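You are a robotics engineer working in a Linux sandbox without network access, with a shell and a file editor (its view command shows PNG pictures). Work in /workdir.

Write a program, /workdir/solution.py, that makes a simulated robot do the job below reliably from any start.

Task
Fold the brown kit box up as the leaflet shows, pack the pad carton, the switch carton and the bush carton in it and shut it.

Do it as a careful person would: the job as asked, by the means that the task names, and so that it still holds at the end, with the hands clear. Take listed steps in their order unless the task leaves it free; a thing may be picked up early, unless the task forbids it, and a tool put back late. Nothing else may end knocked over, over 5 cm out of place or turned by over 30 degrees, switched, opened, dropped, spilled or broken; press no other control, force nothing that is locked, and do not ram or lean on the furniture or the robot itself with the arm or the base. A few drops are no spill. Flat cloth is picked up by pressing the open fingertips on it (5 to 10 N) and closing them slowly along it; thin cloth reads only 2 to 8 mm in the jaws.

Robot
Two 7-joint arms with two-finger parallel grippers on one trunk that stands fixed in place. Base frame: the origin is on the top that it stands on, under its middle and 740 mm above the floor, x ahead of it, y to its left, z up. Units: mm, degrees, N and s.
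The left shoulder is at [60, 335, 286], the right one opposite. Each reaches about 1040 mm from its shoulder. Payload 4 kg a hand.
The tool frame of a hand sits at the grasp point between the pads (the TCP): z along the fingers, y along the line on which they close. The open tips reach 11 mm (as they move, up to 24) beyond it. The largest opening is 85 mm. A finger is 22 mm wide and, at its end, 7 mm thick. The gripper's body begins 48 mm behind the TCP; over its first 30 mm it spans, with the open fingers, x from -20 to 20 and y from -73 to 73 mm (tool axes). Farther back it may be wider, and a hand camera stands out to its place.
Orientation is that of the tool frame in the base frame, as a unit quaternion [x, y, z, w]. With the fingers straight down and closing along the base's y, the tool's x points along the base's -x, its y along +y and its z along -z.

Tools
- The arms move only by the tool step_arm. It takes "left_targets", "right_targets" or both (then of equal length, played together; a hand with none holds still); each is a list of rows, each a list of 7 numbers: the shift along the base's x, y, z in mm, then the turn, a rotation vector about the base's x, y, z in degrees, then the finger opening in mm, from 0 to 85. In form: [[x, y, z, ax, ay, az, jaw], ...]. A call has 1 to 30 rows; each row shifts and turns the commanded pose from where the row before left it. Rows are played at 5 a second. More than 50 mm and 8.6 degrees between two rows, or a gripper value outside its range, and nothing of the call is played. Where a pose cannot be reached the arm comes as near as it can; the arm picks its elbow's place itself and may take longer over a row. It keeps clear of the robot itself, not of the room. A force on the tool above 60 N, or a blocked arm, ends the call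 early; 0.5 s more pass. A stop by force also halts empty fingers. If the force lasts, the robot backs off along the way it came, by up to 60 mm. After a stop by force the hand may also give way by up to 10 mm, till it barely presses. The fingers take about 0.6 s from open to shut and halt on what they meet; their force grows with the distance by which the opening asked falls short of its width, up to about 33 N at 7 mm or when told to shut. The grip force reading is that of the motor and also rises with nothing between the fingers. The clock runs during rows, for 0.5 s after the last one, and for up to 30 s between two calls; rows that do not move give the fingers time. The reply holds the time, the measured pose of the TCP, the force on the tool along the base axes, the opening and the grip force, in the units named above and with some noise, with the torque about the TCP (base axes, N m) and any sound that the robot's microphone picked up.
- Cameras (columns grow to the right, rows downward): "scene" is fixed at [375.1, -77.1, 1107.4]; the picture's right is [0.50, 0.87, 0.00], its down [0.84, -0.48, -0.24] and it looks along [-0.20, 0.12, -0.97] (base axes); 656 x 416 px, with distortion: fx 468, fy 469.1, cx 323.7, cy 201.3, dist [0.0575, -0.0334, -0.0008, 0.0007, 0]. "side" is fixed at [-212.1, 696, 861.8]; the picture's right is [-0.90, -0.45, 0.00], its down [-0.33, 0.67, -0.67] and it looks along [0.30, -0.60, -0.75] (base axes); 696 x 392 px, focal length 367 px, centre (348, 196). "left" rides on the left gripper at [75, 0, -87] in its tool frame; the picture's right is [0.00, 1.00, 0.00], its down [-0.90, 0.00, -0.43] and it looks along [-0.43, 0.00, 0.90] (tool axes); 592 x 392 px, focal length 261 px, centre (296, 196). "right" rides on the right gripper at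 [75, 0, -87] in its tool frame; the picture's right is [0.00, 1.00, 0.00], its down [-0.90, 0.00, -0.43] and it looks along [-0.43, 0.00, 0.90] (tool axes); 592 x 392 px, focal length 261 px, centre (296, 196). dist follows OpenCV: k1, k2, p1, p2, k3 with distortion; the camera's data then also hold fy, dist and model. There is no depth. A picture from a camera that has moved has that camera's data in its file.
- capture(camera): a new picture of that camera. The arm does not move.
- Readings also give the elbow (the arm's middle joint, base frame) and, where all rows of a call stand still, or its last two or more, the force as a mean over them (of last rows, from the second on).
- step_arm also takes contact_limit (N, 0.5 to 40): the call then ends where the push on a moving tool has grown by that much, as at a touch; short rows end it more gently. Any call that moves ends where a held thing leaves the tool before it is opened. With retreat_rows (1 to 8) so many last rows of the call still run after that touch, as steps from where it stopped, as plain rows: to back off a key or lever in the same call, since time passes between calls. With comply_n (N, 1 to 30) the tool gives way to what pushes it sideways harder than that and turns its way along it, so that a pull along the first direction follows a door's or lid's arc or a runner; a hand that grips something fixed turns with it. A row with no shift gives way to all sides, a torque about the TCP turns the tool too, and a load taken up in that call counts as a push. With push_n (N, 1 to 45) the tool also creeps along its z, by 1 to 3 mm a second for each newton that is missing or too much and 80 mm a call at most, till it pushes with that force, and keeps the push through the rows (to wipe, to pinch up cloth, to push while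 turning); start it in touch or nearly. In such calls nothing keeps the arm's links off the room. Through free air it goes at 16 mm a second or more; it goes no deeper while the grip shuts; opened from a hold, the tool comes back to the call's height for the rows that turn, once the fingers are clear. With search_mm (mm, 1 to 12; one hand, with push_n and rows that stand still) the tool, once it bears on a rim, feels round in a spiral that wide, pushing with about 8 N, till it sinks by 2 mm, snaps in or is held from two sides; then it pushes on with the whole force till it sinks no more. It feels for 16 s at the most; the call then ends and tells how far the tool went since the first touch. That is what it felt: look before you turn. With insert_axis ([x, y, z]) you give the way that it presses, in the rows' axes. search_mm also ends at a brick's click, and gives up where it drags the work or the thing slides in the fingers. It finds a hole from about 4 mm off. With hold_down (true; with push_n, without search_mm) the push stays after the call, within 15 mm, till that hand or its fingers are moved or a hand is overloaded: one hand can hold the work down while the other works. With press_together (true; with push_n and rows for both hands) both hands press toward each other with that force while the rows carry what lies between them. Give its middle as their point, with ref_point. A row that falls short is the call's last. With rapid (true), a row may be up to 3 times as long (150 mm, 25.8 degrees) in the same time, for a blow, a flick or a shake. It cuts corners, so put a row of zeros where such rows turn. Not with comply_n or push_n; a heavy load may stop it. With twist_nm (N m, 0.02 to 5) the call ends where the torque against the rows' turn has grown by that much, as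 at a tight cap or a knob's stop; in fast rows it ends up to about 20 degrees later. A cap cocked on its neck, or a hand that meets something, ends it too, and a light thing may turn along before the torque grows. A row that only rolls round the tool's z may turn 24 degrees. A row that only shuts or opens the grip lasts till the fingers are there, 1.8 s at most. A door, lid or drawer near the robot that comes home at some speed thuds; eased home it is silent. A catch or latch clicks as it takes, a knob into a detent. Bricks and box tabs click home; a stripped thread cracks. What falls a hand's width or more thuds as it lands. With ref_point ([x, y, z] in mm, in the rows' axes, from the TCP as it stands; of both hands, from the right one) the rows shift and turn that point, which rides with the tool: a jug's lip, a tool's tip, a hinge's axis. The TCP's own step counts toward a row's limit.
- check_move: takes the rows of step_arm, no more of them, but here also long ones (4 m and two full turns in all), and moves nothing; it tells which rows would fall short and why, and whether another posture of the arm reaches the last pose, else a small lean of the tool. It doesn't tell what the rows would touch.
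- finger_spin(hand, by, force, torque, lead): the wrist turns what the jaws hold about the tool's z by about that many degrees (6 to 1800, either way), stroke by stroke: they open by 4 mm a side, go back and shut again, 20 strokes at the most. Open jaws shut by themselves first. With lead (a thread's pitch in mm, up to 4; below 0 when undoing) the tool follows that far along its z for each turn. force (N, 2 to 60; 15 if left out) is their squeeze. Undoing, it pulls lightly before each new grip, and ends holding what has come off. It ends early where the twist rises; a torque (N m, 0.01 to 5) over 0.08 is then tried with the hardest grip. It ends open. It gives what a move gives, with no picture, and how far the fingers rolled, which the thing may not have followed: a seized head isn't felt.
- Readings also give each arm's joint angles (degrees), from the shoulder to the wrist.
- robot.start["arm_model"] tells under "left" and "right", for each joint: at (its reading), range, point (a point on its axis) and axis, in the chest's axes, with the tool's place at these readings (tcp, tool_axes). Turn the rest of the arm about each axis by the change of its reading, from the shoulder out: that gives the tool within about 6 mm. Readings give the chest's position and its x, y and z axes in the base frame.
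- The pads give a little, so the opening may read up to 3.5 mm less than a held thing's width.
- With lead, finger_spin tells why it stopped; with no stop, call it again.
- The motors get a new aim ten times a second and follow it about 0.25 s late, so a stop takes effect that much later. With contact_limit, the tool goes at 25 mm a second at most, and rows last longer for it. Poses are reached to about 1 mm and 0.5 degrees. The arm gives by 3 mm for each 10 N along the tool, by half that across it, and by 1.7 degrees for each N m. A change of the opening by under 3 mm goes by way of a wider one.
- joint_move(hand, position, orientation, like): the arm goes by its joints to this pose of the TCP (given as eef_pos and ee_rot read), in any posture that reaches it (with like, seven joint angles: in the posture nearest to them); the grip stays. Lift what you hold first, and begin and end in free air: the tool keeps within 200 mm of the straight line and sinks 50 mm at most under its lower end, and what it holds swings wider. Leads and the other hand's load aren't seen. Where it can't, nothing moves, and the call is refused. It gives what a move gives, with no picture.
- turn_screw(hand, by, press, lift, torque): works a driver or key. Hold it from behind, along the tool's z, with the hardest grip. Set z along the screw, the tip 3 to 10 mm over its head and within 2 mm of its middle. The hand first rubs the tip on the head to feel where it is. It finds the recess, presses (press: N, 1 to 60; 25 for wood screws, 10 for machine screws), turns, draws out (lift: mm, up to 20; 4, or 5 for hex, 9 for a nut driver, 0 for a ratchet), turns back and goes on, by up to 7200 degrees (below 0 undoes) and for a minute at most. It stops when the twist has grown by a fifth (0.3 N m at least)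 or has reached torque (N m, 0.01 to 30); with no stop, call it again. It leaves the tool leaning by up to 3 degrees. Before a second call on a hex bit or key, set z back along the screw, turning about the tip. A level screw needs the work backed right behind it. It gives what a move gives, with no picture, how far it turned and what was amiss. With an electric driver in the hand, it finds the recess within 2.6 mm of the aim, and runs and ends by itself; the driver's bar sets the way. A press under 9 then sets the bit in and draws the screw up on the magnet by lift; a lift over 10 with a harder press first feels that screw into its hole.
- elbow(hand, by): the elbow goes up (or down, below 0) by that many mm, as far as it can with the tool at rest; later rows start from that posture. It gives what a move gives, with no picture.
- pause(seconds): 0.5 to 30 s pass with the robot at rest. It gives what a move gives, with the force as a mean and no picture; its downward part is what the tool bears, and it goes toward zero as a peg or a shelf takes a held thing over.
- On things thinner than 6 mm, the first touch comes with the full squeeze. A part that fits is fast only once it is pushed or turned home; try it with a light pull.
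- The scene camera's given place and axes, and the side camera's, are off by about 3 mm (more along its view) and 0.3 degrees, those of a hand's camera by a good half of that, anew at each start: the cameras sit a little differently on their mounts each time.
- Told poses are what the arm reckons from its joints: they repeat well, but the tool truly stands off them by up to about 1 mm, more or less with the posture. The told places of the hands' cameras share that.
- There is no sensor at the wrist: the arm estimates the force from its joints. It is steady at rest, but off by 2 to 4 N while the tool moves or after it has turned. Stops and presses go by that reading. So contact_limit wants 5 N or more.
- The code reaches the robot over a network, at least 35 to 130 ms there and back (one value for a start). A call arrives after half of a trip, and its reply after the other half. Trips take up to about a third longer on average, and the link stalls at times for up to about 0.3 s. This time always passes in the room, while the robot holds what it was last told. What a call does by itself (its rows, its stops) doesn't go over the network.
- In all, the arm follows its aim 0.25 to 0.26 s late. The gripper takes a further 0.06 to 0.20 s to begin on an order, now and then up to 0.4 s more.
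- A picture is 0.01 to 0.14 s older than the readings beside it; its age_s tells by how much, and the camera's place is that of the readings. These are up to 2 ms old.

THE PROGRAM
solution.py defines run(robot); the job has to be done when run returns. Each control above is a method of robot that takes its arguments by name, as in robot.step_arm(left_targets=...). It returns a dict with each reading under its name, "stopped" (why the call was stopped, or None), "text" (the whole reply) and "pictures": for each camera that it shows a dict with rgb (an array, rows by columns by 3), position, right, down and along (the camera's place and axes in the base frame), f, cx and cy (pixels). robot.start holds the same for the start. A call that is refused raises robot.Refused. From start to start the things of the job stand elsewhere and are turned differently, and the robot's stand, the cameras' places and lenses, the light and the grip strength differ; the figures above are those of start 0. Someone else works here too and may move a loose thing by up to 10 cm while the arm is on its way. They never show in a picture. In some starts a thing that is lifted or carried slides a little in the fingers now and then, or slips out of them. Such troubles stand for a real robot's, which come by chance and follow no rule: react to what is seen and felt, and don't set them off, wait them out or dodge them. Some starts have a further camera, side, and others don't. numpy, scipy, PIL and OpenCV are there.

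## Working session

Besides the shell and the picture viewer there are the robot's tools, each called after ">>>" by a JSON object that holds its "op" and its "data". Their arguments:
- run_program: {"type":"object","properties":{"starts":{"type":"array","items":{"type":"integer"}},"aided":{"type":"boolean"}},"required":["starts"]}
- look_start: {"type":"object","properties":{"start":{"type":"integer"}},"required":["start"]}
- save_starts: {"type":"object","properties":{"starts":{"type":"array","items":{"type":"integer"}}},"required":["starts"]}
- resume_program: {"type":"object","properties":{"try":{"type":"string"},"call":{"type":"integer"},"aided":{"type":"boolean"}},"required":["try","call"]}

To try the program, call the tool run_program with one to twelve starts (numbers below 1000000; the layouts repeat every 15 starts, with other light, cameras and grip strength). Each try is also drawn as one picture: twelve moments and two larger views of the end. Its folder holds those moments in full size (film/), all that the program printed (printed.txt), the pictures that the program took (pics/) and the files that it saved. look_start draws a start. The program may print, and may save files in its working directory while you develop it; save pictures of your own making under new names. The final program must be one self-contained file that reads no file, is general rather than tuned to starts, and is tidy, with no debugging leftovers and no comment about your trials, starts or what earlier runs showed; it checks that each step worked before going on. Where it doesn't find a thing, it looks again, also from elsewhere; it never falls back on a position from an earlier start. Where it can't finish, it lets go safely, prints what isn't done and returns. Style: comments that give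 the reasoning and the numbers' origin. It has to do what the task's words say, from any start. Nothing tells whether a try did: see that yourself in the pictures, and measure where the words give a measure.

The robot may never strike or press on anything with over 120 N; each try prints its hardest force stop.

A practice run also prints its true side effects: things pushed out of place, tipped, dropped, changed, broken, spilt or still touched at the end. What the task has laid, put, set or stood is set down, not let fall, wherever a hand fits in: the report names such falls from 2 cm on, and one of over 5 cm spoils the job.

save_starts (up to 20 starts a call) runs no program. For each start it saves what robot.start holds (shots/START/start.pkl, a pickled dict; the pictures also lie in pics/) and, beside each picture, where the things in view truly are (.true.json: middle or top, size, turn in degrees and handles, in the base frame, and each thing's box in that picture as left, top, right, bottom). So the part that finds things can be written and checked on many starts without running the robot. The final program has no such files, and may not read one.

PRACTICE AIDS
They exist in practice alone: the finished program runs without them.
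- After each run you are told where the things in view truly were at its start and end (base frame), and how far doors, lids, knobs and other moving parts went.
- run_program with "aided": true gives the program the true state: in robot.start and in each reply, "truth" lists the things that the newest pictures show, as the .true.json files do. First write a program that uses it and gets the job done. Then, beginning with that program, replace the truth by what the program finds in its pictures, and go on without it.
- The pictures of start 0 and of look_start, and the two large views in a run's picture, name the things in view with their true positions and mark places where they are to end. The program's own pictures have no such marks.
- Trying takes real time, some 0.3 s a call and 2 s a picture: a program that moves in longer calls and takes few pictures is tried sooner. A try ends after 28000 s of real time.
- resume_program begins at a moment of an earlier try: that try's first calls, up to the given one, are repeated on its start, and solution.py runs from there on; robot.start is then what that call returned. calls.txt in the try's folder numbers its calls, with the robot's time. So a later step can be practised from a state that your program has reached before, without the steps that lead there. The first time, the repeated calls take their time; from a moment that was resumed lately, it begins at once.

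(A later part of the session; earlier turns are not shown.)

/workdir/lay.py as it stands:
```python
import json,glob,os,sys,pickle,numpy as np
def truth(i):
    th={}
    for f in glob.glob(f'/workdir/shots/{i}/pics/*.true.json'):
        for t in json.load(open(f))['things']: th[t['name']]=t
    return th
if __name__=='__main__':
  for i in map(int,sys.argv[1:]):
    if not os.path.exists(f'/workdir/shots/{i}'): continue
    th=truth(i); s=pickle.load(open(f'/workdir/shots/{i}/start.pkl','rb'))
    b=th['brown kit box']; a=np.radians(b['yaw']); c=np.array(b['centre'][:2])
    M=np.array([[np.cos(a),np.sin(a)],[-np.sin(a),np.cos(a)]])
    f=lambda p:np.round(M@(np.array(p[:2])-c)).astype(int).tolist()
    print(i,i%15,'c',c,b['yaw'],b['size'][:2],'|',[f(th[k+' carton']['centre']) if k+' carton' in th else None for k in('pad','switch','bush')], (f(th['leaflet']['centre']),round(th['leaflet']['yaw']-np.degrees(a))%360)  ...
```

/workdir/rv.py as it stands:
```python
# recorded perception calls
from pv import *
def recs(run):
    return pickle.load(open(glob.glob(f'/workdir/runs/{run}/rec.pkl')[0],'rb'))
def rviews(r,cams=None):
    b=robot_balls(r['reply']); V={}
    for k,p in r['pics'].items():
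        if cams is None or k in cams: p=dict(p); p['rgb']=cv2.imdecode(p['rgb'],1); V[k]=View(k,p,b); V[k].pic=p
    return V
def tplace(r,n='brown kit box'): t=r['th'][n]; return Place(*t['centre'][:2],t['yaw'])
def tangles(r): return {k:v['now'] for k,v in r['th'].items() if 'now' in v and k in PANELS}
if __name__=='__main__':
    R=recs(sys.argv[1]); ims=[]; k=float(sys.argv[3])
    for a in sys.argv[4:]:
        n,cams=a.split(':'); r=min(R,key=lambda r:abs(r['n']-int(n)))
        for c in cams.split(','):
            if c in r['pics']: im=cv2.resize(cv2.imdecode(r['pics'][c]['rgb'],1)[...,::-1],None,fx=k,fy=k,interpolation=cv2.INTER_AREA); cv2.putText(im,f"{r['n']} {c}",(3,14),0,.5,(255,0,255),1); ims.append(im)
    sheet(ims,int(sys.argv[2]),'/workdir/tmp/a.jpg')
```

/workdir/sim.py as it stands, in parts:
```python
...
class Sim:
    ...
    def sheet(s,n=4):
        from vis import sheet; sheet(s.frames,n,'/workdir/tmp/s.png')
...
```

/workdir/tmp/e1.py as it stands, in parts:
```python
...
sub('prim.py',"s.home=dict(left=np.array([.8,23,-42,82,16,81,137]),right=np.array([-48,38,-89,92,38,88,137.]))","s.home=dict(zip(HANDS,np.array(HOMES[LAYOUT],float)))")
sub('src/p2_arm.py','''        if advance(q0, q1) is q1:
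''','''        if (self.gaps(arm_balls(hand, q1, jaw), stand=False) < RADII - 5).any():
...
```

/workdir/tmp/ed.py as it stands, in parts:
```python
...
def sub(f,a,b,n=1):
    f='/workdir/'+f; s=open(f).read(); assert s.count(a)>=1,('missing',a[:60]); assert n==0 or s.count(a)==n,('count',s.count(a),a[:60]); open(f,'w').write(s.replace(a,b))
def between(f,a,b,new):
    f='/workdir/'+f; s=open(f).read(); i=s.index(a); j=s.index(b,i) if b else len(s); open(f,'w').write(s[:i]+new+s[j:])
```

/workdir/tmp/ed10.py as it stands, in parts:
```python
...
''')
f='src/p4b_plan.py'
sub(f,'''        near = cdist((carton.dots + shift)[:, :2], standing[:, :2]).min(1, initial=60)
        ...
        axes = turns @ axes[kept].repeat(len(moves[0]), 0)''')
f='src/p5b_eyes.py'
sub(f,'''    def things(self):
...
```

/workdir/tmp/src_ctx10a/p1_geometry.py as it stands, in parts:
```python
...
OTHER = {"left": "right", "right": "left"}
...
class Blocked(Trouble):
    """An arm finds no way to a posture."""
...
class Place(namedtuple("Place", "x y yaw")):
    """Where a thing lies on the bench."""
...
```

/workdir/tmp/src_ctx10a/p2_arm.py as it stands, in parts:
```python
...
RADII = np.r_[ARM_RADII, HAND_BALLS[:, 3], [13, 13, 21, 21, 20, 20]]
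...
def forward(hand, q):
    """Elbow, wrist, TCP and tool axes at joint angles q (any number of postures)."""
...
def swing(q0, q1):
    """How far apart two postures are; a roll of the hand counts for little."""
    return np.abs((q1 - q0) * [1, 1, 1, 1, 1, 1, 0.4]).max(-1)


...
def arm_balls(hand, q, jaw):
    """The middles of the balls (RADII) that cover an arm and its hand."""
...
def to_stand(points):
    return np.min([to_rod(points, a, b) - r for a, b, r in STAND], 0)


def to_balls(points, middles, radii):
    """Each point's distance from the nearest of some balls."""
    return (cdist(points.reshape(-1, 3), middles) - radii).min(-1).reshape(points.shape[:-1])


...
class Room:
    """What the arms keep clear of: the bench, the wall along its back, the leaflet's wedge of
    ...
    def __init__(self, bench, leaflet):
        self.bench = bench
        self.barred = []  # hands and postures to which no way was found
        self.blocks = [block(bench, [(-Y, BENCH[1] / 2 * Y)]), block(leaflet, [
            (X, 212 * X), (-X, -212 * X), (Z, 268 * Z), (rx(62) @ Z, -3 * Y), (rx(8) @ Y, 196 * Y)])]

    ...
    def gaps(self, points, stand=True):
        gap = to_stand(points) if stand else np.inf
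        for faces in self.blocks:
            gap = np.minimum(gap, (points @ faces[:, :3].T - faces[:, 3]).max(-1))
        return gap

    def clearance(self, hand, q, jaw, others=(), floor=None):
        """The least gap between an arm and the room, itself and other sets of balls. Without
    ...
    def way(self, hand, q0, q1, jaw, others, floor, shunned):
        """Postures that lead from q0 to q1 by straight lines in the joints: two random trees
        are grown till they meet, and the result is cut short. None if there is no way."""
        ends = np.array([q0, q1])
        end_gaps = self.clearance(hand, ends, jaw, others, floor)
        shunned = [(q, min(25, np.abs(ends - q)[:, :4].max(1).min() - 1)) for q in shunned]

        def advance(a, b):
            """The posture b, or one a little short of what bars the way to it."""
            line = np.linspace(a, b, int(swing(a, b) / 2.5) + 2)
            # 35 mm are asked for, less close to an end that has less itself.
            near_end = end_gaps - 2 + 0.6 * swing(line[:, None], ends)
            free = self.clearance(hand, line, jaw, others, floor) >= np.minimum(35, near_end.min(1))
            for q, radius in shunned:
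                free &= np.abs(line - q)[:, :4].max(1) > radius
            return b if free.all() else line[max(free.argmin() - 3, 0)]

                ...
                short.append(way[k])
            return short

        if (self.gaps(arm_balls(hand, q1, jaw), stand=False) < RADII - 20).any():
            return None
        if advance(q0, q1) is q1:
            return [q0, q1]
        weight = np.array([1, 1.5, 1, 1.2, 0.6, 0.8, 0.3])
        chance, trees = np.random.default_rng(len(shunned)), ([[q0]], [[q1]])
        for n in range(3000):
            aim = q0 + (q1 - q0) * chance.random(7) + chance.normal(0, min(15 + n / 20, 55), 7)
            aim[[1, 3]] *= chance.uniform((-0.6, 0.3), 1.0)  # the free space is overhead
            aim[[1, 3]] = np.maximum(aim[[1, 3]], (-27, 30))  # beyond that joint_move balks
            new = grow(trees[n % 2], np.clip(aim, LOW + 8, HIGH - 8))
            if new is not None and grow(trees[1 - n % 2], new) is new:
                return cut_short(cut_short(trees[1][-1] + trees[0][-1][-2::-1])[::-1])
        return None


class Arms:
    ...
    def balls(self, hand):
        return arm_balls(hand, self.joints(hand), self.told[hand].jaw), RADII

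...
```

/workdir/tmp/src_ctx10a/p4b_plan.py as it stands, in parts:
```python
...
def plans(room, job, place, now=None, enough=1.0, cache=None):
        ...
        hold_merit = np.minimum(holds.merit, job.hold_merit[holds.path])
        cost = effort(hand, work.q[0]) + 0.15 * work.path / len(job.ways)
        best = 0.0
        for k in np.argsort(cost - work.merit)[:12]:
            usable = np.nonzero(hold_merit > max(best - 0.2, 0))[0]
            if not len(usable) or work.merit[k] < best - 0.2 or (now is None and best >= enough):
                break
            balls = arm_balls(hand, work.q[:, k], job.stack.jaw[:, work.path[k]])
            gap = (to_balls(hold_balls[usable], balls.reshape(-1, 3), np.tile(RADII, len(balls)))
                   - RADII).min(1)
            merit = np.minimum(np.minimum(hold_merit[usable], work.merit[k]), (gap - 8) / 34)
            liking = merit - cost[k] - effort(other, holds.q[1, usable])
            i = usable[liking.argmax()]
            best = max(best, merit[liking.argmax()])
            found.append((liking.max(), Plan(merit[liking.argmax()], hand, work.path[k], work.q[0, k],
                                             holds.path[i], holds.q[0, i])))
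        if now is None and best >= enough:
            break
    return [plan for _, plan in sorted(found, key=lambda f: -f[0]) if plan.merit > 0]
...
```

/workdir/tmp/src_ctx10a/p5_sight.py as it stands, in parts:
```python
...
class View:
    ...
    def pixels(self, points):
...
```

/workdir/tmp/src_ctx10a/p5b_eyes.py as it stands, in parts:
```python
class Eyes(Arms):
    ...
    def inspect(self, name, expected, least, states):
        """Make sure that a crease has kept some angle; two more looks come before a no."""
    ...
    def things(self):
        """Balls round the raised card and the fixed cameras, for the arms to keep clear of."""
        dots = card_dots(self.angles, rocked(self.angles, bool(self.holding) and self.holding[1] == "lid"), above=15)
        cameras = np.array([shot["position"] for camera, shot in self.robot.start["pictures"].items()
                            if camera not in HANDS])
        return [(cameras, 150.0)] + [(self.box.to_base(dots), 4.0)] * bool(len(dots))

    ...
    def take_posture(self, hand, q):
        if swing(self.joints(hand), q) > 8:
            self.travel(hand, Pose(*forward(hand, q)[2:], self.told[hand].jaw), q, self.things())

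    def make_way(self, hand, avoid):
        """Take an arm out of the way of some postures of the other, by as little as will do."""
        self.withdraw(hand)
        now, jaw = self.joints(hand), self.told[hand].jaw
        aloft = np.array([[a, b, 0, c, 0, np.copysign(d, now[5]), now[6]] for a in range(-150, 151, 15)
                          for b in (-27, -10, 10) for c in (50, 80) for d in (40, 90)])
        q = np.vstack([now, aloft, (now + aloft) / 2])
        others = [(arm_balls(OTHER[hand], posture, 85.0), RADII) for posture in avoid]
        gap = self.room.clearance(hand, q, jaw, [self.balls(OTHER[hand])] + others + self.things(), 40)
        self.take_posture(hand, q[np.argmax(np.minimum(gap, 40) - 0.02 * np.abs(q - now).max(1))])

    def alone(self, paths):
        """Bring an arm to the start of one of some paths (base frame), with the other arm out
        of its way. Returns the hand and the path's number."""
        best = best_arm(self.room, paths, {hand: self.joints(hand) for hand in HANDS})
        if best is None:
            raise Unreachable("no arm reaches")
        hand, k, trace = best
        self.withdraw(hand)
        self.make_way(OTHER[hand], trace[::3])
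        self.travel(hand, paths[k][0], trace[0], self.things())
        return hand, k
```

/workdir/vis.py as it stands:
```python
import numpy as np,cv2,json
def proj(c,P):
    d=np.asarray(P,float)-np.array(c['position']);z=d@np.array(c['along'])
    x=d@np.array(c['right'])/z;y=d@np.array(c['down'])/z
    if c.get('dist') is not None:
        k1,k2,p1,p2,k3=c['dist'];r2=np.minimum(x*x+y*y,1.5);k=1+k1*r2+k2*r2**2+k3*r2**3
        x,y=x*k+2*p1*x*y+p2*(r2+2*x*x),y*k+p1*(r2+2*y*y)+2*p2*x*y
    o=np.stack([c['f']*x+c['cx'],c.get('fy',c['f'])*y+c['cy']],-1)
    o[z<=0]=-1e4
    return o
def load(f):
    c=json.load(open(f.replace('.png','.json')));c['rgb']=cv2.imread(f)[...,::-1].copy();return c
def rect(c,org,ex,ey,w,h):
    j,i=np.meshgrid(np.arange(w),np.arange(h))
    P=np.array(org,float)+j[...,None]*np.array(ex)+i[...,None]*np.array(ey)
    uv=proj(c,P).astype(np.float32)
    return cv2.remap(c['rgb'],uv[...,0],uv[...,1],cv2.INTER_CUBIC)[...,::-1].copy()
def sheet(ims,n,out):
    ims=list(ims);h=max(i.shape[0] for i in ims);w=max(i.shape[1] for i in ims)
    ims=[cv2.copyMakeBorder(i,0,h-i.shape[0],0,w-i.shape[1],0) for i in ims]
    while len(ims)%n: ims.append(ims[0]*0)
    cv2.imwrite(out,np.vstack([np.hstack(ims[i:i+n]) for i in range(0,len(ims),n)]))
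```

>>> {"op": "run_program", "data": {"starts": [71,70,77]}}

```text
start 71: the program ran to its end; ended at 988 s after 603 calls; force stops 0; side effects: none; picture: runs/055_start71/film.png
truly, at the start (base frame, mm): brown kit box middle [314.0, 388.0, 2.0], turned 108.0 degrees; pad carton middle [601.0, 575.0, 10.0], turned 160.0 degrees; brown kit box inside top [312.0, 387.0, 3.0], turned 108.0 degrees; switch carton middle [396.0, 738.0, 13.0], turned -76.0 degrees; bush carton middle [430.0, 632.0, 10.0], turned -24.0 degrees; leaflet middle [502.0, 101.0, 133.0], turned -133.0 degrees; brown kit box right front ear middle [383.0, 540.0, 2.0], turned to -0.0 degrees (shut 90.0, open 0.0); brown kit box inner wall middle [478.0, 441.0, 2.0], turned to -0.0 degrees (shut 90.0, open 0.0); brown kit box wall top middle [450.0, 432.0, 2.0], turned to -0.0 degrees (shut 90.0, open 0.0); brown kit box right side middle [276.0, 505.0, 2.0], turned to 0.0 degrees (shut 90.0, open 0.0); brown kit box front wall middle [422.0, 423.0, 2.0], turned to -0.0 degrees (shut 90.0, open 0.0); brown kit box left side middle [352.0, 271.0, 2.0], turned to 0.0 degrees (shut 90.0, open 0.0); brown kit box left front ear middle [459.0, 306.0, 2.0], turned to -0.0 degrees (shut 90.0, open 0.0); brown kit box left back ear middle [245.0, 236.0, 2.0], turned to 0.0 degrees (shut 90.0, open 0.0); brown kit box right back ear middle [169.0, 470.0, 2.0], turned to 0.0 degrees (shut 90.0, open 0.0); brown kit box back wall middle [206.0, 353.0, 2.0], turned to -0.0 degrees (shut 90.0, open 0.0)
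truly, at the end (base frame, mm): brown kit box middle [258.0, 230.0, 2.0], turned 0.0 degrees; leaflet middle [502.0, 101.0, 133.0], turned -133.0 degrees; brown kit box wall top middle [258.0, 146.0, 55.0], turned to 88.8 degrees (shut 90.0, open 0.0); brown kit box right lid wing middle [348.0, 233.0, 33.0], turned to 95.4 degrees (shut 90.0, open 0.0); brown kit box right side middle [355.0, 229.0, 28.0], turned to 89.9 degrees (shut 90.0, open 0.0); brown kit box front wall middle [258.0, 143.0, 28.0], turned to 89.5 degrees (shut 90.0, open 0.0); brown kit box lid flap middle [258.0, 154.0, 31.0], turned to 86.9 degrees (shut 90.0, open 0.0); brown kit box inner wall middle [258.0, 150.0, 29.0], turned to 90.4 degrees (shut 90.0, open 0.0); brown kit box lid middle [258.0, 237.0, 54.0], turned to 92.8 degrees (shut 90.0, open 0.0); brown kit box right back ear middle [326.0, 313.0, 28.0], turned to 89.5 degrees (shut 90.0, open 0.0); brown kit box back wall middle [259.0, 317.0, 28.0], turned to 87.7 degrees (shut 90.0, open 0.0); brown kit box left side middle [161.0, 230.0, 28.0], turned to 89.4 degrees (shut 90.0, open 0.0)
truly, parts that move: brown kit box right front ear turns from 90 (shut) to 0 (open) degrees: -0 at the start, -68.1 to 144.4 on the way, 89.6 at the end; brown kit box inner wall turns from 90 (shut) to 0 (open) degrees: -0 at the start, -0 to 126.6 on the way, 90.4 at the end; brown kit box wall top turns from 90 (shut) to 0 (open) degrees: -0 at the start, -0 to 91.5 on the way, 88.8 at the end; brown kit box right side turns from 90 (shut) to 0 (open) degrees: 0 at the start, 0 to 157.7 on the way, 89.9 at the end; brown kit box front wall turns from 90 (shut) to 0 (open) degrees: -0 at the start, -0.1 to 90.6 on the way, 89.5 at the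 end; brown kit box left side turns from 90 (shut) to 0 (open) degrees: 0 at the start, 0 to 154.4 on the way, 89.4 at the end; brown kit box left front ear turns from 90 (shut) to 0 (open) degrees: -0 at the start, -56.9 to 146.9 on the way, 89.6 at the end; brown kit box left back ear turns from 90 (shut) to 0 (open) degrees: 0 at the start, -56.8 to 152.1 on the way, 89.5 at the end
Trying again, as the bush carton didn't get to its place.

start 70: the program ran to its end; ended at 1353 s after 783 calls; force stops 0; side effects: none; picture: runs/055_start70/film.png
truly, at the start (base frame, mm): brown kit box middle [55.0, 159.0, 2.0], turned 3.0 degrees; pad carton middle [79.0, -111.0, 10.0], turned -3.0 degrees; brown kit box inside top [55.0, 161.0, 3.0], turned 3.0 degrees; switch carton middle [156.0, -178.0, 13.0], turned -178.0 degrees; bush carton middle [215.0, -42.0, 10.0], turned -39.0 degrees; brown kit box right front ear middle [184.0, 54.0, 2.0], turned to -0.0 degrees (shut 90.0, open 0.0); brown kit box right lid wing middle [156.0, 390.0, 2.0], turned to 0.0 degrees (shut 90.0, open 0.0)
truly, at the end (base frame, mm): brown kit box middle [124.0, 137.0, 2.0], turned -129.0 degrees; brown kit box back wall middle [193.0, 83.0, 28.0], turned to 87.7 degrees (shut 90.0, open 0.0); brown kit box lid middle [130.0, 133.0, 53.0], turned to 93.2 degrees (shut 90.0, open 0.0)
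truly, parts that move: brown kit box right front ear turns from 90 (shut) to 0 (open) degrees: -0 at the start, -62.3 to 144.4 on the way, 89.6 at the end; brown kit box right lid wing turns from 90 (shut) to 0 (open) degrees: 0 at the start, 0 to 165 on the way, 95.3 at the end; brown kit box inner wall turns from 90 (shut) to 0 (open) degrees: -0 at the start, -0 to 125.4 on the way, 91.9 at the end; brown kit box wall top turns from 90 (shut) to 0 (open) degrees: -0 at the start, -0 to 89.1 on the way, 87.3 at the end; brown kit box right side turns from 90 (shut) to 0 (open) degrees: 0 at the start, 0 to 156 on the way, 89.4 at the end; brown kit box front wall turns from 90 (shut) to 0 (open) degrees: -0 at the start, -0.1 to 90.6 on the way, 89.5 at the end; brown kit box right back ear turns from 90 (shut) to 0 (open) degrees: 0 at the start, -62.3 to 150.7 on the way, 89.5 at the end; brown kit box left front ear turns from 90 (shut) to 0 (open) degrees: -0 at the start, -68.5 to 146.5 on the way, 89.6 at the end
Trying again, as the right arm finds no free way.
Trying again, as the pad carton didn't get to its place.
Trying again, as the left arm finds no free way.

start 77: the program ran to its end; ended at 974 s after 604 calls; force stops 0; side effects: none; picture: runs/055_start77/film.png
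truly, at the start (base frame, mm): brown kit box middle [145.0, -140.0, 2.0], turned 2.0 degrees; pad carton middle [35.0, -564.0, 10.0], turned 75.0 degrees; brown kit box inside top [145.0, -138.0, 3.0], turned 2.0 degrees; switch carton middle [180.0, -418.0, 13.0], turned -165.0 degrees; bush carton middle [178.0, -551.0, 10.0], turned 155.0 degrees; brown kit box right side middle [268.0, -137.0, 2.0], turned to 0.0 degrees (shut 90.0, open 0.0); brown kit box right back ear middle [265.0, -24.0, 2.0], turned to 0.0 degrees (shut 90.0, open 0.0); brown kit box right front ear middle [271.0, -249.0, 2.0], turned to -0.0 degrees (shut 90.0, open 0.0); brown kit box right lid wing middle [251.0, 88.0, 2.0], turned to 0.0 degrees (shut 90.0, open 0.0)
truly, at the end (base frame, mm): brown kit box middle [146.0, -127.0, 2.0], turned -47.0 degrees; pad carton middle [146.0, -125.0, 13.0], turned -137.0 degrees; brown kit box inside top [147.0, -126.0, 3.0], turned -47.0 degrees; switch carton middle [243.0, -426.0, 13.0], turned -166.0 degrees; bush carton middle [178.0, -551.0, 10.0], turned 155.0 degrees; brown kit box right side middle [212.0, -198.0, 28.0], turned to 89.8 degrees (shut 90.0, open 0.0); brown kit box wall top middle [85.0, -184.0, 55.0], turned to 88.0 degrees (shut 90.0, open 0.0); brown kit box front wall middle [83.0, -186.0, 28.0], turned to 89.5 degrees (shut 90.0, open 0.0); brown kit box inner wall middle [88.0, -182.0, 29.0], turned to 91.2 degrees (shut 90.0, open 0.0); brown kit box right back ear middle [254.0, -118.0, 28.0], turned to 86.5 degrees (shut 90.0, open 0.0); brown kit box right lid wing middle [347.0, -64.0, 96.0], turned to 94.3 degrees (shut 90.0, open 0.0); leaflet middle [-222.0, -181.0, 133.0], turned 101.0 degrees;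 brown kit box back wall middle [225.0, -53.0, 17.0], turned to 34.2 degrees (shut 90.0, open 0.0); brown kit box left side middle [80.0, -57.0, 28.0], turned to 89.5 degrees (shut 90.0, open 0.0); brown kit box left back ear middle [162.0, -20.0, 28.0], turned to 87.3 degrees (shut 90.0, open 0.0); brown kit box lid middle [291.0, 8.0, 77.0], turned to -0.5 degrees (shut 90.0, open 0.0)
truly, parts that move: brown kit box right side turns from 90 (shut) to 0 (open) degrees: 0 at the start, 0 to 157.4 on the way, 89.8 at the end; brown kit box right back ear turns from 90 (shut) to 0 (open) degrees: 0 at the start, -66.7 to 150.5 on the way, 86.5 at the end; brown kit box right front ear turns from 90 (shut) to 0 (open) degrees: -0 at the start, -66.7 to 143.4 on the way, 89.6 at the end; brown kit box right lid wing turns from 90 (shut) to 0 (open) degrees: 0 at the start, -0.1 to 161.4 on the way, 94.3 at the end; brown kit box left side turns from 90 (shut) to 0 (open) degrees: 0 at the start, 0 to 158 on the way, 89.5 at the end; brown kit box front wall turns from 90 (shut) to 0 (open) degrees: -0 at the start, -0.1 to 90.6 on the way, 89.5 at the end; brown kit box back wall turns from 90 (shut) to 0 (open) degrees: -0 at the start, -0.3 to 90.3 on the way, 34.2 at the end; brown kit box wall top turns from 90 (shut) to 0 (open) degrees: -0 at the start, -0 to 90.3 on the way, 88 at the end
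Trying again, as the right arm finds no free way.
Trying again, as the right arm finds no free way.
Trying again, as the pad carton didn't get to its place.
Trying again, as the right arm finds no free way.
```

```bash
cd /workdir; ./an 055; for s in 70 77; do grep -o "REFUSED[^R]*\]\|HOPOFF[^R]*\]\|#[0-9]* RETRY.*" runs/055_start$s/log.txt | sed 's/, /,/g' | cut -c1-170; echo; done
```

```text
start70 side #59 M [200,-22,192] | #64 RETRY the right arm finds no free way | #70 M [215,78,182] {#96 row 8 (left hand): the held thing left the tool; the comman } LOOK#112 | #112 RETRY the pad carton didn't get to its place | #112 M [215,78,182] switch#194 [-74,136 | #246 lefrea switch#278 [74,-135 | #306 frwa box [-2,6,1] | #351 M [130,138,-129] | #400 ribaea REFUSED REFUSED REFUSED REFUSED REFUSED | #416 RETRY the left arm finds no free way | #427 ribaea switch#453 [60,94 | #611 fl switch#616 [-61,-94 | #731 li g90 | DONE t1353
start71  LOOK#23 LOOK#35 LOOK#23 LOOK#29 LOOK#35 LOOK#43 LOOK#53 | #178 frwa box [8,1,-2] bush#222 [-2,21 | #250 M [257,238,359] | #511 bu LOOK#534 LOOK#540 | #540 RETRY the bush carton didn't get to its place | #563 li g90 | DONE t988
start77  {#6 of {#6 ut of reach,approached as far as the arm can: row 2 (row 2 } | #56 M [227,-92,2] | #124 rifrea LOOK#159 | #227 M [149,-131,315] | #276 lebaea REFUSED REFUSED REFUSED REFUSED REFUSED | #293 RETRY the right arm finds no free way | #306 lebaea REFUSED REFUSED REFUSED REFUSED REFUSED | #324 RETRY the right arm finds no free way | #531 pa {#545 row 10 (right hand): the held thing left the tool; the comm } LOOK#558 LOOK#564 | #564 RETRY the pad carton didn't get to its place | #604 RETRY the right arm finds no free way | FAILED enough
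#64 RETRY the right arm finds no free way
#112 RETRY the pad carton didn't get to its place
REFUSED left [44,24,0,119,-1,48,-95] [75,31,0,106,-8,52,-31] [98,52,-2,86,20,62,29]
REFUSED left [59,28,-1,112,-4,50,-63] [75,31,0,106,-8,52,-31] [98,52,-2,86,20,62,29]
REFUSED left [59,28,-1,112,-4,50,-63] [75,31,0,106,-8,52,-31] [98,52,-2,86,20,62,29]
REFUSED left [59,28,-1,112,-4,50,-63] [75,31,0,106,-8,52,-31] [98,52,-2,86,20,62,29]
REFUSED left [59,28,-1,112,-4,50,-63] [75,31,0,106,-8,52,-31] [98,52,-2,86,20,62,29]
#416 RETRY the left arm finds no free way

REFUSED right [0,39,-57,116,30,52,-120] [43,44,-53,103,30,60,-153] [95,52,-2,86,19,63,28]
REFUSED right [22,41,-54,110,30,55,-136] [43,44,-53,103,30,60,-153] [95,52,-2,86,19,63,28]
REFUSED right [22,41,-54,110,30,55,-136] [43,44,-53,103,30,60,-153] [95,52,-2,86,19,63,28]
REFUSED right [22,41,-54,110,30,55,-136] [43,44,-53,103,30,60,-153] [95,52,-2,86,19,63,28]
REFUSED right [22,41,-54,110,30,55,-136] [43,44,-53,103,30,60,-153] [95,52,-2,86,19,63,28]
#293 RETRY the right arm finds no free way
REFUSED right [14,40,-33,97,-114,-26,-1] [43,44,-53,103,-150,-60,27] [95,52,-1,86,19,63,28]
REFUSED right [29,42,-44,100,-131,-43,12] [43,44,-53,103,-150,-60,27] [95,52,-1,86,19,63,28]
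REFUSED right [29,42,-44,100,-131,-43,12] [43,44,-53,103,-150,-60,27] [95,52,-1,86,19,63,28]
REFUSED right [29,42,-44,100,-131,-43,12] [43,44,-53,103,-150,-60,27] [95,52,-1,86,19,63,28]
REFUSED right [29,42,-44,100,-131,-43,12] [43,44,-53,103,-150,-60,27] [95,52,-1,86,19,63,28]
#324 RETRY the right arm finds no free way
#564 RETRY the pad carton didn't get to its place
#604 RETRY the right arm finds no free way
```

```bash
cd /workdir; head -12 pv.py | cut -c1-220; cat > tmp/bl.py <<'E'
from rv import *
import time
for run in sys.argv[1:]:
  for r in recs(run):
    if r['kind']!='retry' or not r['goal']: continue
    room=Room(Place(*r['bench']),Place(0,0,0)); room.blocks=r['blocks']; h,q1=r['goal']; q0=r['q'][h]; o=OTHER[h]
    others=[(arm_balls(o,r['q'][o],r['jaw'][o]),RADII)]+r['things']
    print(run,r['n'],h,q0.round(),q1.round(),'other',r['q'][o].round(),re.findall(r'in (\w+)\n',r['tb']))
    for q in (q0,q1):
        b=arm_balls(h,q,r['jaw'][h]); print('  gap',room.clearance(h,q[None],r['jaw'][h],others,25).round(),'blocks',(room.gaps(b,False)-RADII).min().round(),'stand',(to_stand(b)-RADII)[2:].min().round(),'others',[(to_balls(b,m,rr)-RADII).min().round() for m,rr in others],forward(h,q)[2].round())
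    t=time.time(); w=room.way(h,q0,q1,r['jaw'][h],others,25,[]); print('  way',w and len(w),round(time.time()-t,1))
E
./py tmp/bl.py 055_start70 055_start77
```

```text
import glob,sys,time,pickle,json,os
for f in sorted(glob.glob('/workdir/src/p*.py')): exec(compile(open(f).read(),f,'exec'))
from lay import truth
from vis import sheet,rect
STARTS=sorted(int(x) for x in os.listdir('/workdir/shots'))
def start(i,cams=None):
    s=pickle.load(open(f'/workdir/shots/{i}/start.pkl','rb')); b=robot_balls(s); V={}
    for k,p in s['pictures'].items():
        if cams is None or k in cams: V[k]=View(k,p,b); V[k].pic=p
    return s,V
def canvas(v):
    im=v.pic['rgb'][...,::-1].copy(); m=np.isnan(v.colours[...,0]); im[m]=im[m]*.6+[80,0,0]; return im
055_start70 64 right [147.  53.  47. 102.  12.  31. -94.] [ 90. -10.   0.  50.   0.  40. -94.] other [ 70.  19.  -1. 131.  12.  44. -83.] ['work', 'arrange', 'move_box', 'clear_away', 'put_aside', 'move_carton', 'alone', 'make_way', 'take_posture', 'travel']
  gap [34.] blocks 77.0 stand 34.0 others [np.float64(99.0), np.float64(141.0), np.float64(119.0)] [  6. 198.  95.]
  gap [58.] blocks 262.0 stand 100.0 others [np.float64(222.0), np.float64(58.0), np.float64(452.0)] [ 59. 104. 995.]
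  way None 6.1
055_start70 416 left [ 59.  28.  -1. 112.  -4.  50. -63.] [ 75.  31.   0. 106.  -8.  52. -31.] other [98. 52. -2. 86. 20. 62. 29.] ['work', 'fold_ear', 'engage', 'travel']
  gap [39.] blocks 336.0 stand 128.0 others [np.float64(39.0), np.float64(253.0), np.float64(73.0)] [213.  22. 112.]
  gap [11.] blocks 253.0 stand 45.0 others [np.float64(11.0), np.float64(267.0), np.float64(41.0)] [123. -52. 112.]
  way 2 0.0
055_start77 293 right [  22.   41.  -54.  110.   30.   55. -136.] [  43.   44.  -53.  103.   30.   60. -153.] other [95. 52. -2. 86. 19. 63. 28.] ['work', 'fold_ear', 'engage', 'travel']
  gap [43.] blocks 294.0 stand 131.0 others [np.float64(43.0), np.float64(328.0), np.float64(72.0)] [222.  -8. 112.]
  gap [15.] blocks 289.0 stand 47.0 others [np.float64(15.0), np.float64(356.0), np.float64(42.0)] [125.  56. 112.]
  way 2 0.0
055_start77 324 right [  29.   42.  -44.  100. -131.  -43.   12.] [  43.   44.  -53.  103. -150.  -60.   27.] other [95. 52. -1. 86. 19. 63. 28.] ['work', 'fold_ear', 'engage', 'travel']
  gap [38.] blocks 293.0 stand 143.0 others [np.float64(38.0), np.float64(334.0), np.float64(176.0)] [369. 102. 114.]
  gap [16.] blocks 289.0 stand 48.0 others [np.float64(16.0), np.float64(356.0), np.float64(42.0)] [125.  58. 112.]
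  way 2 0.0
055_start77 604 right [ 29.  41.  54. 122. -13.  60.  49.] [ 75. -27.   0.  80.   0.  40.  49.] other [100.  25.  -1.  68.  -2.  50. -33.] ['work', 'pack', 'advance', 'move_carton', 'alone', 'make_way', 'take_posture', 'travel']
  gap [67.] blocks 292.0 stand 129.0 others [np.float64(92.0), np.float64(329.0), np.float64(159.0)] [ 253. -424.  111.]
  gap [50.] blocks 237.0 stand 112.0 others [np.float64(50.0), np.float64(229.0), np.float64(282.0)] [154.  27. 834.]
  way None 9.1
```

```bash
cd /workdir; cat > tmp/bl2.py <<'E'
from rv import *
import inspect,textwrap
src=textwrap.dedent(inspect.getsource(Room.way))
def variant(*subs):
    s=src.replace('default_rng(len(shunned))','default_rng()')
    for a,b in subs: assert a in s,a; s=s.replace(a,b)
    d={}; exec(s,globals(),d); return d['way']
V={'now':variant(),'24':variant(('minimum(35,','minimum(24,'))}
for run in ('055_start70','055_start77'):
  for r in recs(run):
    if r['kind']!='retry' or r['n'] not in(64,604): continue
    room=Room(Place(*r['bench']),Place(0,0,0)); room.blocks=r['blocks']; h,q1=r['goal']; q0=r['q'][h]; o=OTHER[h]
    others=[(arm_balls(o,r['q'][o],r['jaw'][o]),RADII)]+r['things']; print(r['things'][0])
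    for k,f in V.items():
      for name,ot in(('all',others),('no arm',others[1:]),('no cam',others[::2])):
        t=time.time(); print(r['n'],k,name,[w and len(w) for w in (f(room,h,q0,q1,r['jaw'][h],ot,25,[]) for _ in range(4))],round(time.time()-t))
E
./py tmp/bl2.py
```

```text
(array([[ 385.5,  -43.2, 1013.1],
       [-185.1, -372.4,  804.5]]), 150.0)
64 now all [None, 9, 7, None] 16
64 now no arm [None, None, None, 7] 15
64 now no cam [7, 7, 5, 8] 4
64 24 all [7, 8, 10, 9] 12
64 24 no arm [6, 8, 8, None] 16
64 24 no cam [5, 7, 5, 5] 3
(array([[ 426.5, -219.1, 1131.6],
       [ 709.9, -929.8,  727.5]]), 150.0)
604 now all [None, None, None, None] 33
604 now no arm [2, 2, 2, 2] 0
604 now no cam [None, None, None, None] 34
604 24 all [None, None, None, None] 37
604 24 no arm [2, 2, 2, 2] 0
604 24 no cam [None, None, None, None] 29
```

```bash
cd /workdir; cat > tmp/ed13.py <<'E'
from ed import *
f='src/p2_arm.py'
sub(f,'''        self.barred = []  # hands and postures to which no way was found
''','''        self.barred = []  # hands and postures to which no way was found
        self.chance = np.random.default_rng(0)
''')
sub(f,'''            # 35 mm are asked for, less close to an end that has less itself.
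            near_end = end_gaps - 2 + 0.6 * swing(line[:, None], ends)
            free = self.clearance(hand, line, jaw, others, floor) >= np.minimum(35, near_end.min(1))''',
'''            near_end = end_gaps - 2 + 0.6 * swing(line[:, None], ends)  # an end may have less room itself
            free = self.clearance(hand, line, jaw, others, floor) >= np.minimum(wanted, near_end.min(1))''')
sub(f,'''        ends = np.array([q0, q1])
''','''        ends, wanted = np.array([q0, q1]), 35  # mm; 25 still cover the errors of the room's model
''')
sub(f,'''        chance, trees = np.random.default_rng(len(shunned)), ([[q0]], [[q1]])
        for n in range(3000):
''','''        chance, trees = self.chance, ([[q0]], [[q1]])
        for n in range(4000):
            wanted = 25 if n > 1500 else wanted
''')
f='src/p5b_eyes.py'
between(f,'''        gap = self.room.clearance(hand, q, jaw, [self.balls(OTHER[hand])] + others''','''    def alone(''','''        gap = self.room.clearance(hand, q, jaw, [self.balls(OTHER[hand])] + others + self.things(), 40)
        straight = self.room.clearance(hand, np.linspace(now, q, 9)[1:], jaw, [self.balls(OTHER[hand])]).min(0) > 20
        liking = np.minimum(gap, 40) - 0.02 * np.abs(q - now).max(1) + 2 * straight
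        for _ in range(3):
            best = q[liking.argmax()]
            if liking.max() > 10:
                with contextlib.suppress(Blocked):
                    return self.take_posture(hand, best)
            liking[swing(q, best) < 45] = 0
        raise Blocked(OTHER[hand], avoid[0])

''')
f='src/p4b_plan.py'
sub(f,'''            gap = (to_balls(hold_balls[usable], balls.reshape(-1, 3), np.tile(RADII, len(balls)))
                   - RADII).min(1)
''','''            radii = np.r_[RADII + 10, np.tile(RADII, len(balls) - 1)]  # joint_move wants more room at the first pose
            gap = (to_balls(hold_balls[usable], balls.reshape(-1, 3), radii) - RADII).min(1)
''')
E
PYTHONPATH=. python3 tmp/ed13.py
cat > tmp/bu.py <<'E'
from rv import *
R=recs('055_start71'); r=[r for r in R if r['kind']=='look'][2]
print(r['cal'][2]); V=rviews(r); ims=[]
for k,v in V.items():
    for n,c in(('bush',[430,632,20]),('switch',[396,738,26]),('pad',[601,575,19]),('bench',[520,600,0])):
        x,y=v.pixels(np.array(c,float)); im=v.pic['rgb']
        if 0<x<im.shape[1] and 0<y<im.shape[0]:
            p=cv2.getRectSubPix(im,(7,7),(float(x),float(y))).reshape(-1,3); print(k,n,np.percentile(p,70,axis=0),np.nanmedian(v.colours[int(y)-3:int(y)+4,int(x)-3:int(x)+4].reshape(-1,3),0).round(2))
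            ims.append(cv2.resize(cv2.getRectSubPix(im,(60,60),(float(x),float(y))),(240,240),interpolation=0)[...,::-1].copy())
sheet(ims,4,'/workdir/tmp/a.jpg')
print([(r['kind'],r['n'],r['args'][:1],list(r['cartons'])) for r in R[:18]])
E
./py tmp/bu.py
```

```text
{'scene': array([0.        , 0.0457135 , 0.00104026], dtype=float32), 'right': array([ 0.        ,  0.05569987, -0.00816819], dtype=float32), 'left': array([ 0.        ,  0.05242203, -0.03992585], dtype=float32), 'side': array([0.        , 0.06827022, 0.00153868], dtype=float32)}
scene bush [244.6 223.  102.2] [5.23 0.87 0.68]
scene switch [233.6 233.  228.8] [5.44 0.02 0.02]
scene pad [123.  177.  131.8] [ 5.   -0.07  0.66]
scene bench [194.  189.6 176.6] [5.27 0.09 0.05]
right bench [191. 186. 172.] [nan nan nan]
left bush [246.  242.8 129.6] [5.31 0.66 0.63]
left switch [253. 253. 252.] [5.52 0.01 0.  ]
left bench [251.  240.  226.6] [5.51 0.1  0.01]
side bush [255. 252. 123.] [5.34 0.75 0.72]
side switch [252.6 252.2 249.4] [5.51 0.01 0.01]
side pad [142.  223.6 155. ] [ 5.15 -0.08  0.79]
side bench [216. 210. 193.] [5.36 0.11 0.05]
[('start', 5, (), []), ('round', 11, (), []), ('round', 17, (), []), ('look', 17, (0,), []), ('look', 17, (0,), ['pad']), ('look', 17, (0,), ['pad', 'switch']), ('round', 23, (), ['pad', 'switch']), ('look', 23, (1,), ['pad', 'switch']), ('round', 29, (), ['pad', 'switch']), ('look', 29, (2,), ['pad', 'switch']), ('round', 35, (), ['pad', 'switch']), ('look', 35, (3,), ['pad', 'switch']), ('round', 43, (), ['pad', 'switch']), ('look', 43, (4,), ['pad', 'switch']), ('round', 53, (), ['pad', 'switch']), ('look', 53, (5,), ['pad', 'switch']), ('look', 53, (0,), ['pad', 'switch', 'bush']), ('box', 53, (), ['pad', 'switch', 'bush'])]
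numpy/lib/_nanfunctions_impl.py:1214: RuntimeWarning: Mean of empty slice
  return np.nanmean(a, axis, out=out, keepdims=keepdims)
```

View /workdir/tmp/a.jpg

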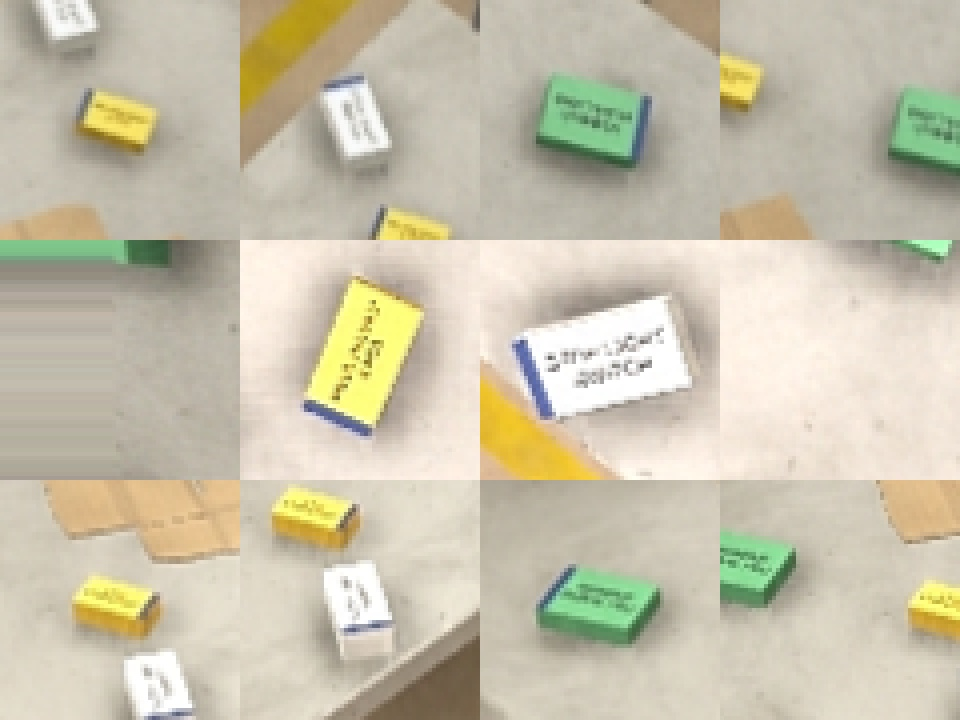

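>>> {"op": "save_starts", "data": {"starts": [3000,3001,3002,3003,3004,3005,3006,3007,3008,3009,3010,3011,3012,3013,3014,3015,3016,3017,3018,3019]}}

```text
shots/3000: start.pkl, pics/000_scene.true.json, pics/000_right.true.json, pics/000_left.true.json, pics/000_side.true.json
start 3001: the simulator could not run this start; take another
shots/3002: start.pkl, pics/000_scene.true.json, pics/000_right.true.json, pics/000_left.true.json, pics/000_side.true.json
shots/3003: start.pkl, pics/000_scene.true.json, pics/000_right.true.json, pics/000_left.true.json, pics/000_side.true.json
start 3004: the simulator could not run this start; take another
shots/3005: start.pkl, pics/000_scene.true.json, pics/000_right.true.json, pics/000_left.true.json, pics/000_side.true.json
shots/3006: start.pkl, pics/000_scene.true.json, pics/000_right.true.json, pics/000_left.true.json, pics/000_side.true.json
shots/3007: start.pkl, pics/000_scene.true.json, pics/000_right.true.json, pics/000_left.true.json, pics/000_side.true.json
shots/3008: start.pkl, pics/000_scene.true.json, pics/000_right.true.json, pics/000_left.true.json, pics/000_side.true.json
shots/3009: start.pkl, pics/000_scene.true.json, pics/000_right.true.json, pics/000_left.true.json, pics/000_side.true.json
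shots/3010: start.pkl, pics/000_scene.true.json, pics/000_right.true.json, pics/000_left.true.json, pics/000_side.true.json
shots/3011: start.pkl, pics/000_scene.true.json, pics/000_right.true.json, pics/000_left.true.json, pics/000_side.true.json
shots/3012: start.pkl, pics/000_scene.true.json, pics/000_right.true.json, pics/000_left.true.json, pics/000_side.true.json
shots/3013: start.pkl, pics/000_scene.true.json, pics/000_right.true.json, pics/000_left.true.json, pics/000_side.true.json
shots/3014: start.pkl, pics/000_scene.true.json, pics/000_right.true.json, pics/000_left.true.json, pics/000_side.true.json
shots/3015: start.pkl, pics/000_scene.true.json, pics/000_right.true.json, pics/000_left.true.json, pics/000_side.true.json
shots/3016: start.pkl, pics/000_scene.true.json, pics/000_right.true.json, pics/000_left.true.json, pics/000_side.true.json
shots/3017: start.pkl, pics/000_scene.true.json, pics/000_right.true.json, pics/000_left.true.json, pics/000_side.true.json
shots/3018: start.pkl, pics/000_scene.true.json, pics/000_right.true.json, pics/000_left.true.json, pics/000_side.true.json
shots/3019: start.pkl, pics/000_scene.true.json, pics/000_right.true.json, pics/000_left.true.json, pics/000_side.true.json
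```

>>> {"op": "save_starts", "data": {"starts": [3020,3021,3022,3023,3024,3025,3026,3027,3028,3029,3030,3031,3032,3033,3034,3035,3036,3037,3038,3039]}}

```text
shots/3020: start.pkl, pics/000_scene.true.json, pics/000_right.true.json, pics/000_left.true.json, pics/000_side.true.json
shots/3021: start.pkl, pics/000_scene.true.json, pics/000_right.true.json, pics/000_left.true.json, pics/000_side.true.json
shots/3022: start.pkl, pics/000_scene.true.json, pics/000_right.true.json, pics/000_left.true.json, pics/000_side.true.json
shots/3023: start.pkl, pics/000_scene.true.json, pics/000_right.true.json, pics/000_left.true.json, pics/000_side.true.json
shots/3024: start.pkl, pics/000_scene.true.json, pics/000_right.true.json, pics/000_left.true.json, pics/000_side.true.json
shots/3025: start.pkl, pics/000_scene.true.json, pics/000_right.true.json, pics/000_left.true.json, pics/000_side.true.json
shots/3026: start.pkl, pics/000_scene.true.json, pics/000_right.true.json, pics/000_left.true.json, pics/000_side.true.json
shots/3027: start.pkl, pics/000_scene.true.json, pics/000_right.true.json, pics/000_left.true.json, pics/000_side.true.json
shots/3028: start.pkl, pics/000_scene.true.json, pics/000_right.true.json, pics/000_left.true.json, pics/000_side.true.json
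shots/3029: start.pkl, pics/000_scene.true.json, pics/000_right.true.json, pics/000_left.true.json, pics/000_side.true.json
shots/3030: start.pkl, pics/000_scene.true.json, pics/000_right.true.json, pics/000_left.true.json, pics/000_side.true.json
start 3031: the simulator could not run this start; take another
shots/3032: start.pkl, pics/000_scene.true.json, pics/000_right.true.json, pics/000_left.true.json, pics/000_side.true.json
shots/3033: start.pkl, pics/000_scene.true.json, pics/000_right.true.json, pics/000_left.true.json, pics/000_side.true.json
shots/3034: start.pkl, pics/000_scene.true.json, pics/000_right.true.json, pics/000_left.true.json, pics/000_side.true.json
shots/3035: start.pkl, pics/000_scene.true.json, pics/000_right.true.json, pics/000_left.true.json, pics/000_side.true.json
shots/3036: start.pkl, pics/000_scene.true.json, pics/000_right.true.json, pics/000_left.true.json, pics/000_side.true.json
shots/3037: start.pkl, pics/000_scene.true.json, pics/000_right.true.json, pics/000_left.true.json, pics/000_side.true.json
shots/3038: start.pkl, pics/000_scene.true.json, pics/000_right.true.json, pics/000_left.true.json, pics/000_side.true.json
shots/3039: start.pkl, pics/000_scene.true.json, pics/000_right.true.json, pics/000_left.true.json, pics/000_side.true.json
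```

```bash
cd /workdir; head -c 700 shots/3000/pics/*scene.true.json; sed -n 1,8p lay.py | cut -c1-200; cat tmp/rp.py | cut -c1-260
```

```text
{"time_s": 0.0, "things": [{"name": "brown kit box", "centre": [52.0, 162.0, 2.0], "size": [193.0, 173.0, 3.0], "yaw": -4.0, "tilt": 0, "foot_top_z": [0.0, 3.0], "box": [297, 97, 395, 195]}, {"name": "pad carton", "centre": [25.0, -186.0, 10.0], "size": [78.0, 56.0, 19.0], "yaw": 47.0, "tilt": 0, "foot_top_z": [0.0, 19.0], "box": [205, 200, 242, 228]}, {"name": "brown kit box inside", "top": [52.0, 163.0, 3.0], "size": [166.0, 136.0], "yaw": -4.0}, {"name": "switch carton", "centre": [191.0, -61.0, 13.0], "size": [70.0, 36.0, 26.0], "yaw": 117.0, "tilt": 0, "foot_top_z": [0.0, 26.0], "box": [291, 224, 318, 256]}, {"name": "bush carton", "centre": [140.0, -169.0, 10.0], "size": [58.0, 32.0, 2import json,glob,os,sys,pickle,numpy as np
def truth(i):
    th={}
    for f in glob.glob(f'/workdir/shots/{i}/pics/*.true.json'):
        for t in json.load(open(f))['things']: th[t['name']]=t
    return th
if __name__=='__main__':
  for i in map(int,sys.argv[1:]):
# replay of recorded perception calls through the real Eyes code
from rv import *
from multiprocessing import Pool
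ROOMS=json.load(open('/workdir/tmp/rooms.json'))
I=lambda p:str(np.round(p).astype(int).tolist()).replace(' ','')
D=lambda a,b:np.r_[a[0]-b[0],a[1]-b[1],wrap(a[2]-b[2])]
sh=lambda k:''.join(w[:2] for w in k.split())
class R(Eyes):
    def __init__(s,cams): s.cameras=Cameras(cams); s.cams=cams; s.angles={}; s.cartons={}; s.packed={}; s.out=[]
    def load(s,r): s.V=list(rviews(r,s.cams).values()); s.r=r
    def views(s): return [s.cameras.correct(v) for v in s.V]
    def look_round(s,rise):
        s.load(s.round[0]); a=[v for v in s.views() if v.camera in HANDS]; s.load(s.round[1]); return a+s.views()
    def looks(s,*p):
        yield s.views(); s.out.append('LOOK#%d'%s.r['n'])
def f(a):
    run,cams=a; RR=recs(run); cams=[c for c in cams if c in RR[0]['pics']]; e=R(cams); out=e.out; t0=time.time(); EB=[]; EC={}; last=None; what=os.environ.get('W','bgc')
    e.load(RR[0]); e.round=RR[1:3]
    try: e.survey()
    except Trouble as x: print(run,'SURVEY',x,*out); return
    r=RR[3]; out+=[I(D(e.room.bench,ROOMS[str(int(run.split('start')[1])%15)][0])),I(D(e.box,tplace(r)))]+[I(D(c.place,tplace(r,n+' carton')))+('' if c.size==CARTONS[n].size else 'SIDE') for n,c in e.cartons.items()]+['%.0fs'%(time.time()-t0)]
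    for r in RR[3:]:
        if r['kind'] not in('box','gauge','carton','cartons') or (r['kind'],r['n'])==last or r['box'] is None: continue
        last=r['kind'],r['n']; e.load(r); e.angles=dict(r['angles']); e.box=Place(*r['box']); T=tplace(r); ta=tangles(r)
        if abs(e.angles.get('lid',0)-ta.get('lid',0))>25 and r['kind']!='gauge': continue
        if r['kind']=='box' and 'b' in what:
            ok=e.spot_box(); S=[s for v in e.views() for s in box_sightings(v,e.room,e.box,e.angles,firm_panels(e.angles))]; q=quality(S,e.box,3)
            EB.append([norm(D(e.box,T)[:2]),abs(D(e.box,T)[2]),q[1]-1.4/q[0]**.5])
            if not ok or EB[-1][0]>4.5: out.append('box#%d%s%s/%.2f'%(r['n'],I(D(e.box,T)),ok,q[1]))
        elif r['kind']=='gauge' and 'g' in what:
            name,ex,C=r['args'] if len(r['args'])==3 else (*list(r['args'][0].items())[0],r['args'][1]); t=ta[name]+(ta.get('wall top',0) if name=='inner wall' else 0)
            if not isinstance(C[0],dict): C=[{name:c} for c in C] if name!='lid' else [{**e.angles,**dict(zip(LID,st))} for st in [*itertools.product(range(16,90,2),range(10,60,7),[64]),*((89,l,88) for l in range(66,97))]]
            g=e.gauge(name,ex,C)
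            if name=='lid': out.append('bw%d/%d'%(e.angles['back wall'],ta['back wall']))
            if abs(g-t)>3.5: out.append('%s#%d:%.0f/%.0f'%(sh(name),r['n'],g,t))
        elif r['kind'][0]=='c' and 'c' in what:
            e.box=T
            for n in r['args'][:1] or [n for n,c in r['cartons'].items() if not c[2]]:
                p,size,z=r['cartons'][n]; e.cartons[n]=old=Carton(Place(*p),size,z)
                try: e.see_carton(n)
                except Trouble as x: out.append('#%d %s'%(r['n'],x))
                c=e.cartons[n]; d=D(c.place,tplace(r,n+' carton'))
                if n+' carton' in r['fresh']:
                    EC.setdefault(r['kind'],[]).append([norm(d[:2]),abs(wrap(2*d[2])/2),c is old])
                    if norm(d[:2])>(4 if r['args'] else 8) or (r['args'] and c is old): out.append('%s#%d%s%s'%(n,r['n'],I(d),'unseen'*(c is old)))
    if EB: EB=np.array(EB); out+=['| box %.1f/%.1f a%.1f q%.2f'%(np.median(EB[:,0]),*EB.max(0)[:2],EB[:,2].min())]
    for k,x in EC.items(): x=np.array(x); out+=['| %s %.1f/%.1f a%.0f un%d/%d'%(k,np.median(x[:,0]),*x.max(0)[:2],x[:,2].sum(),len(x))]
    print(run,len(cams),*out,'%.0fs'%(time.time()-t0),flush=True)
if __name__=='__main__': Pool(2).map(f,[(r,('scene','left','right')+('side',)*int(os.environ.get('SIDE',0))) for r in sys.argv[1:]],1)
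```

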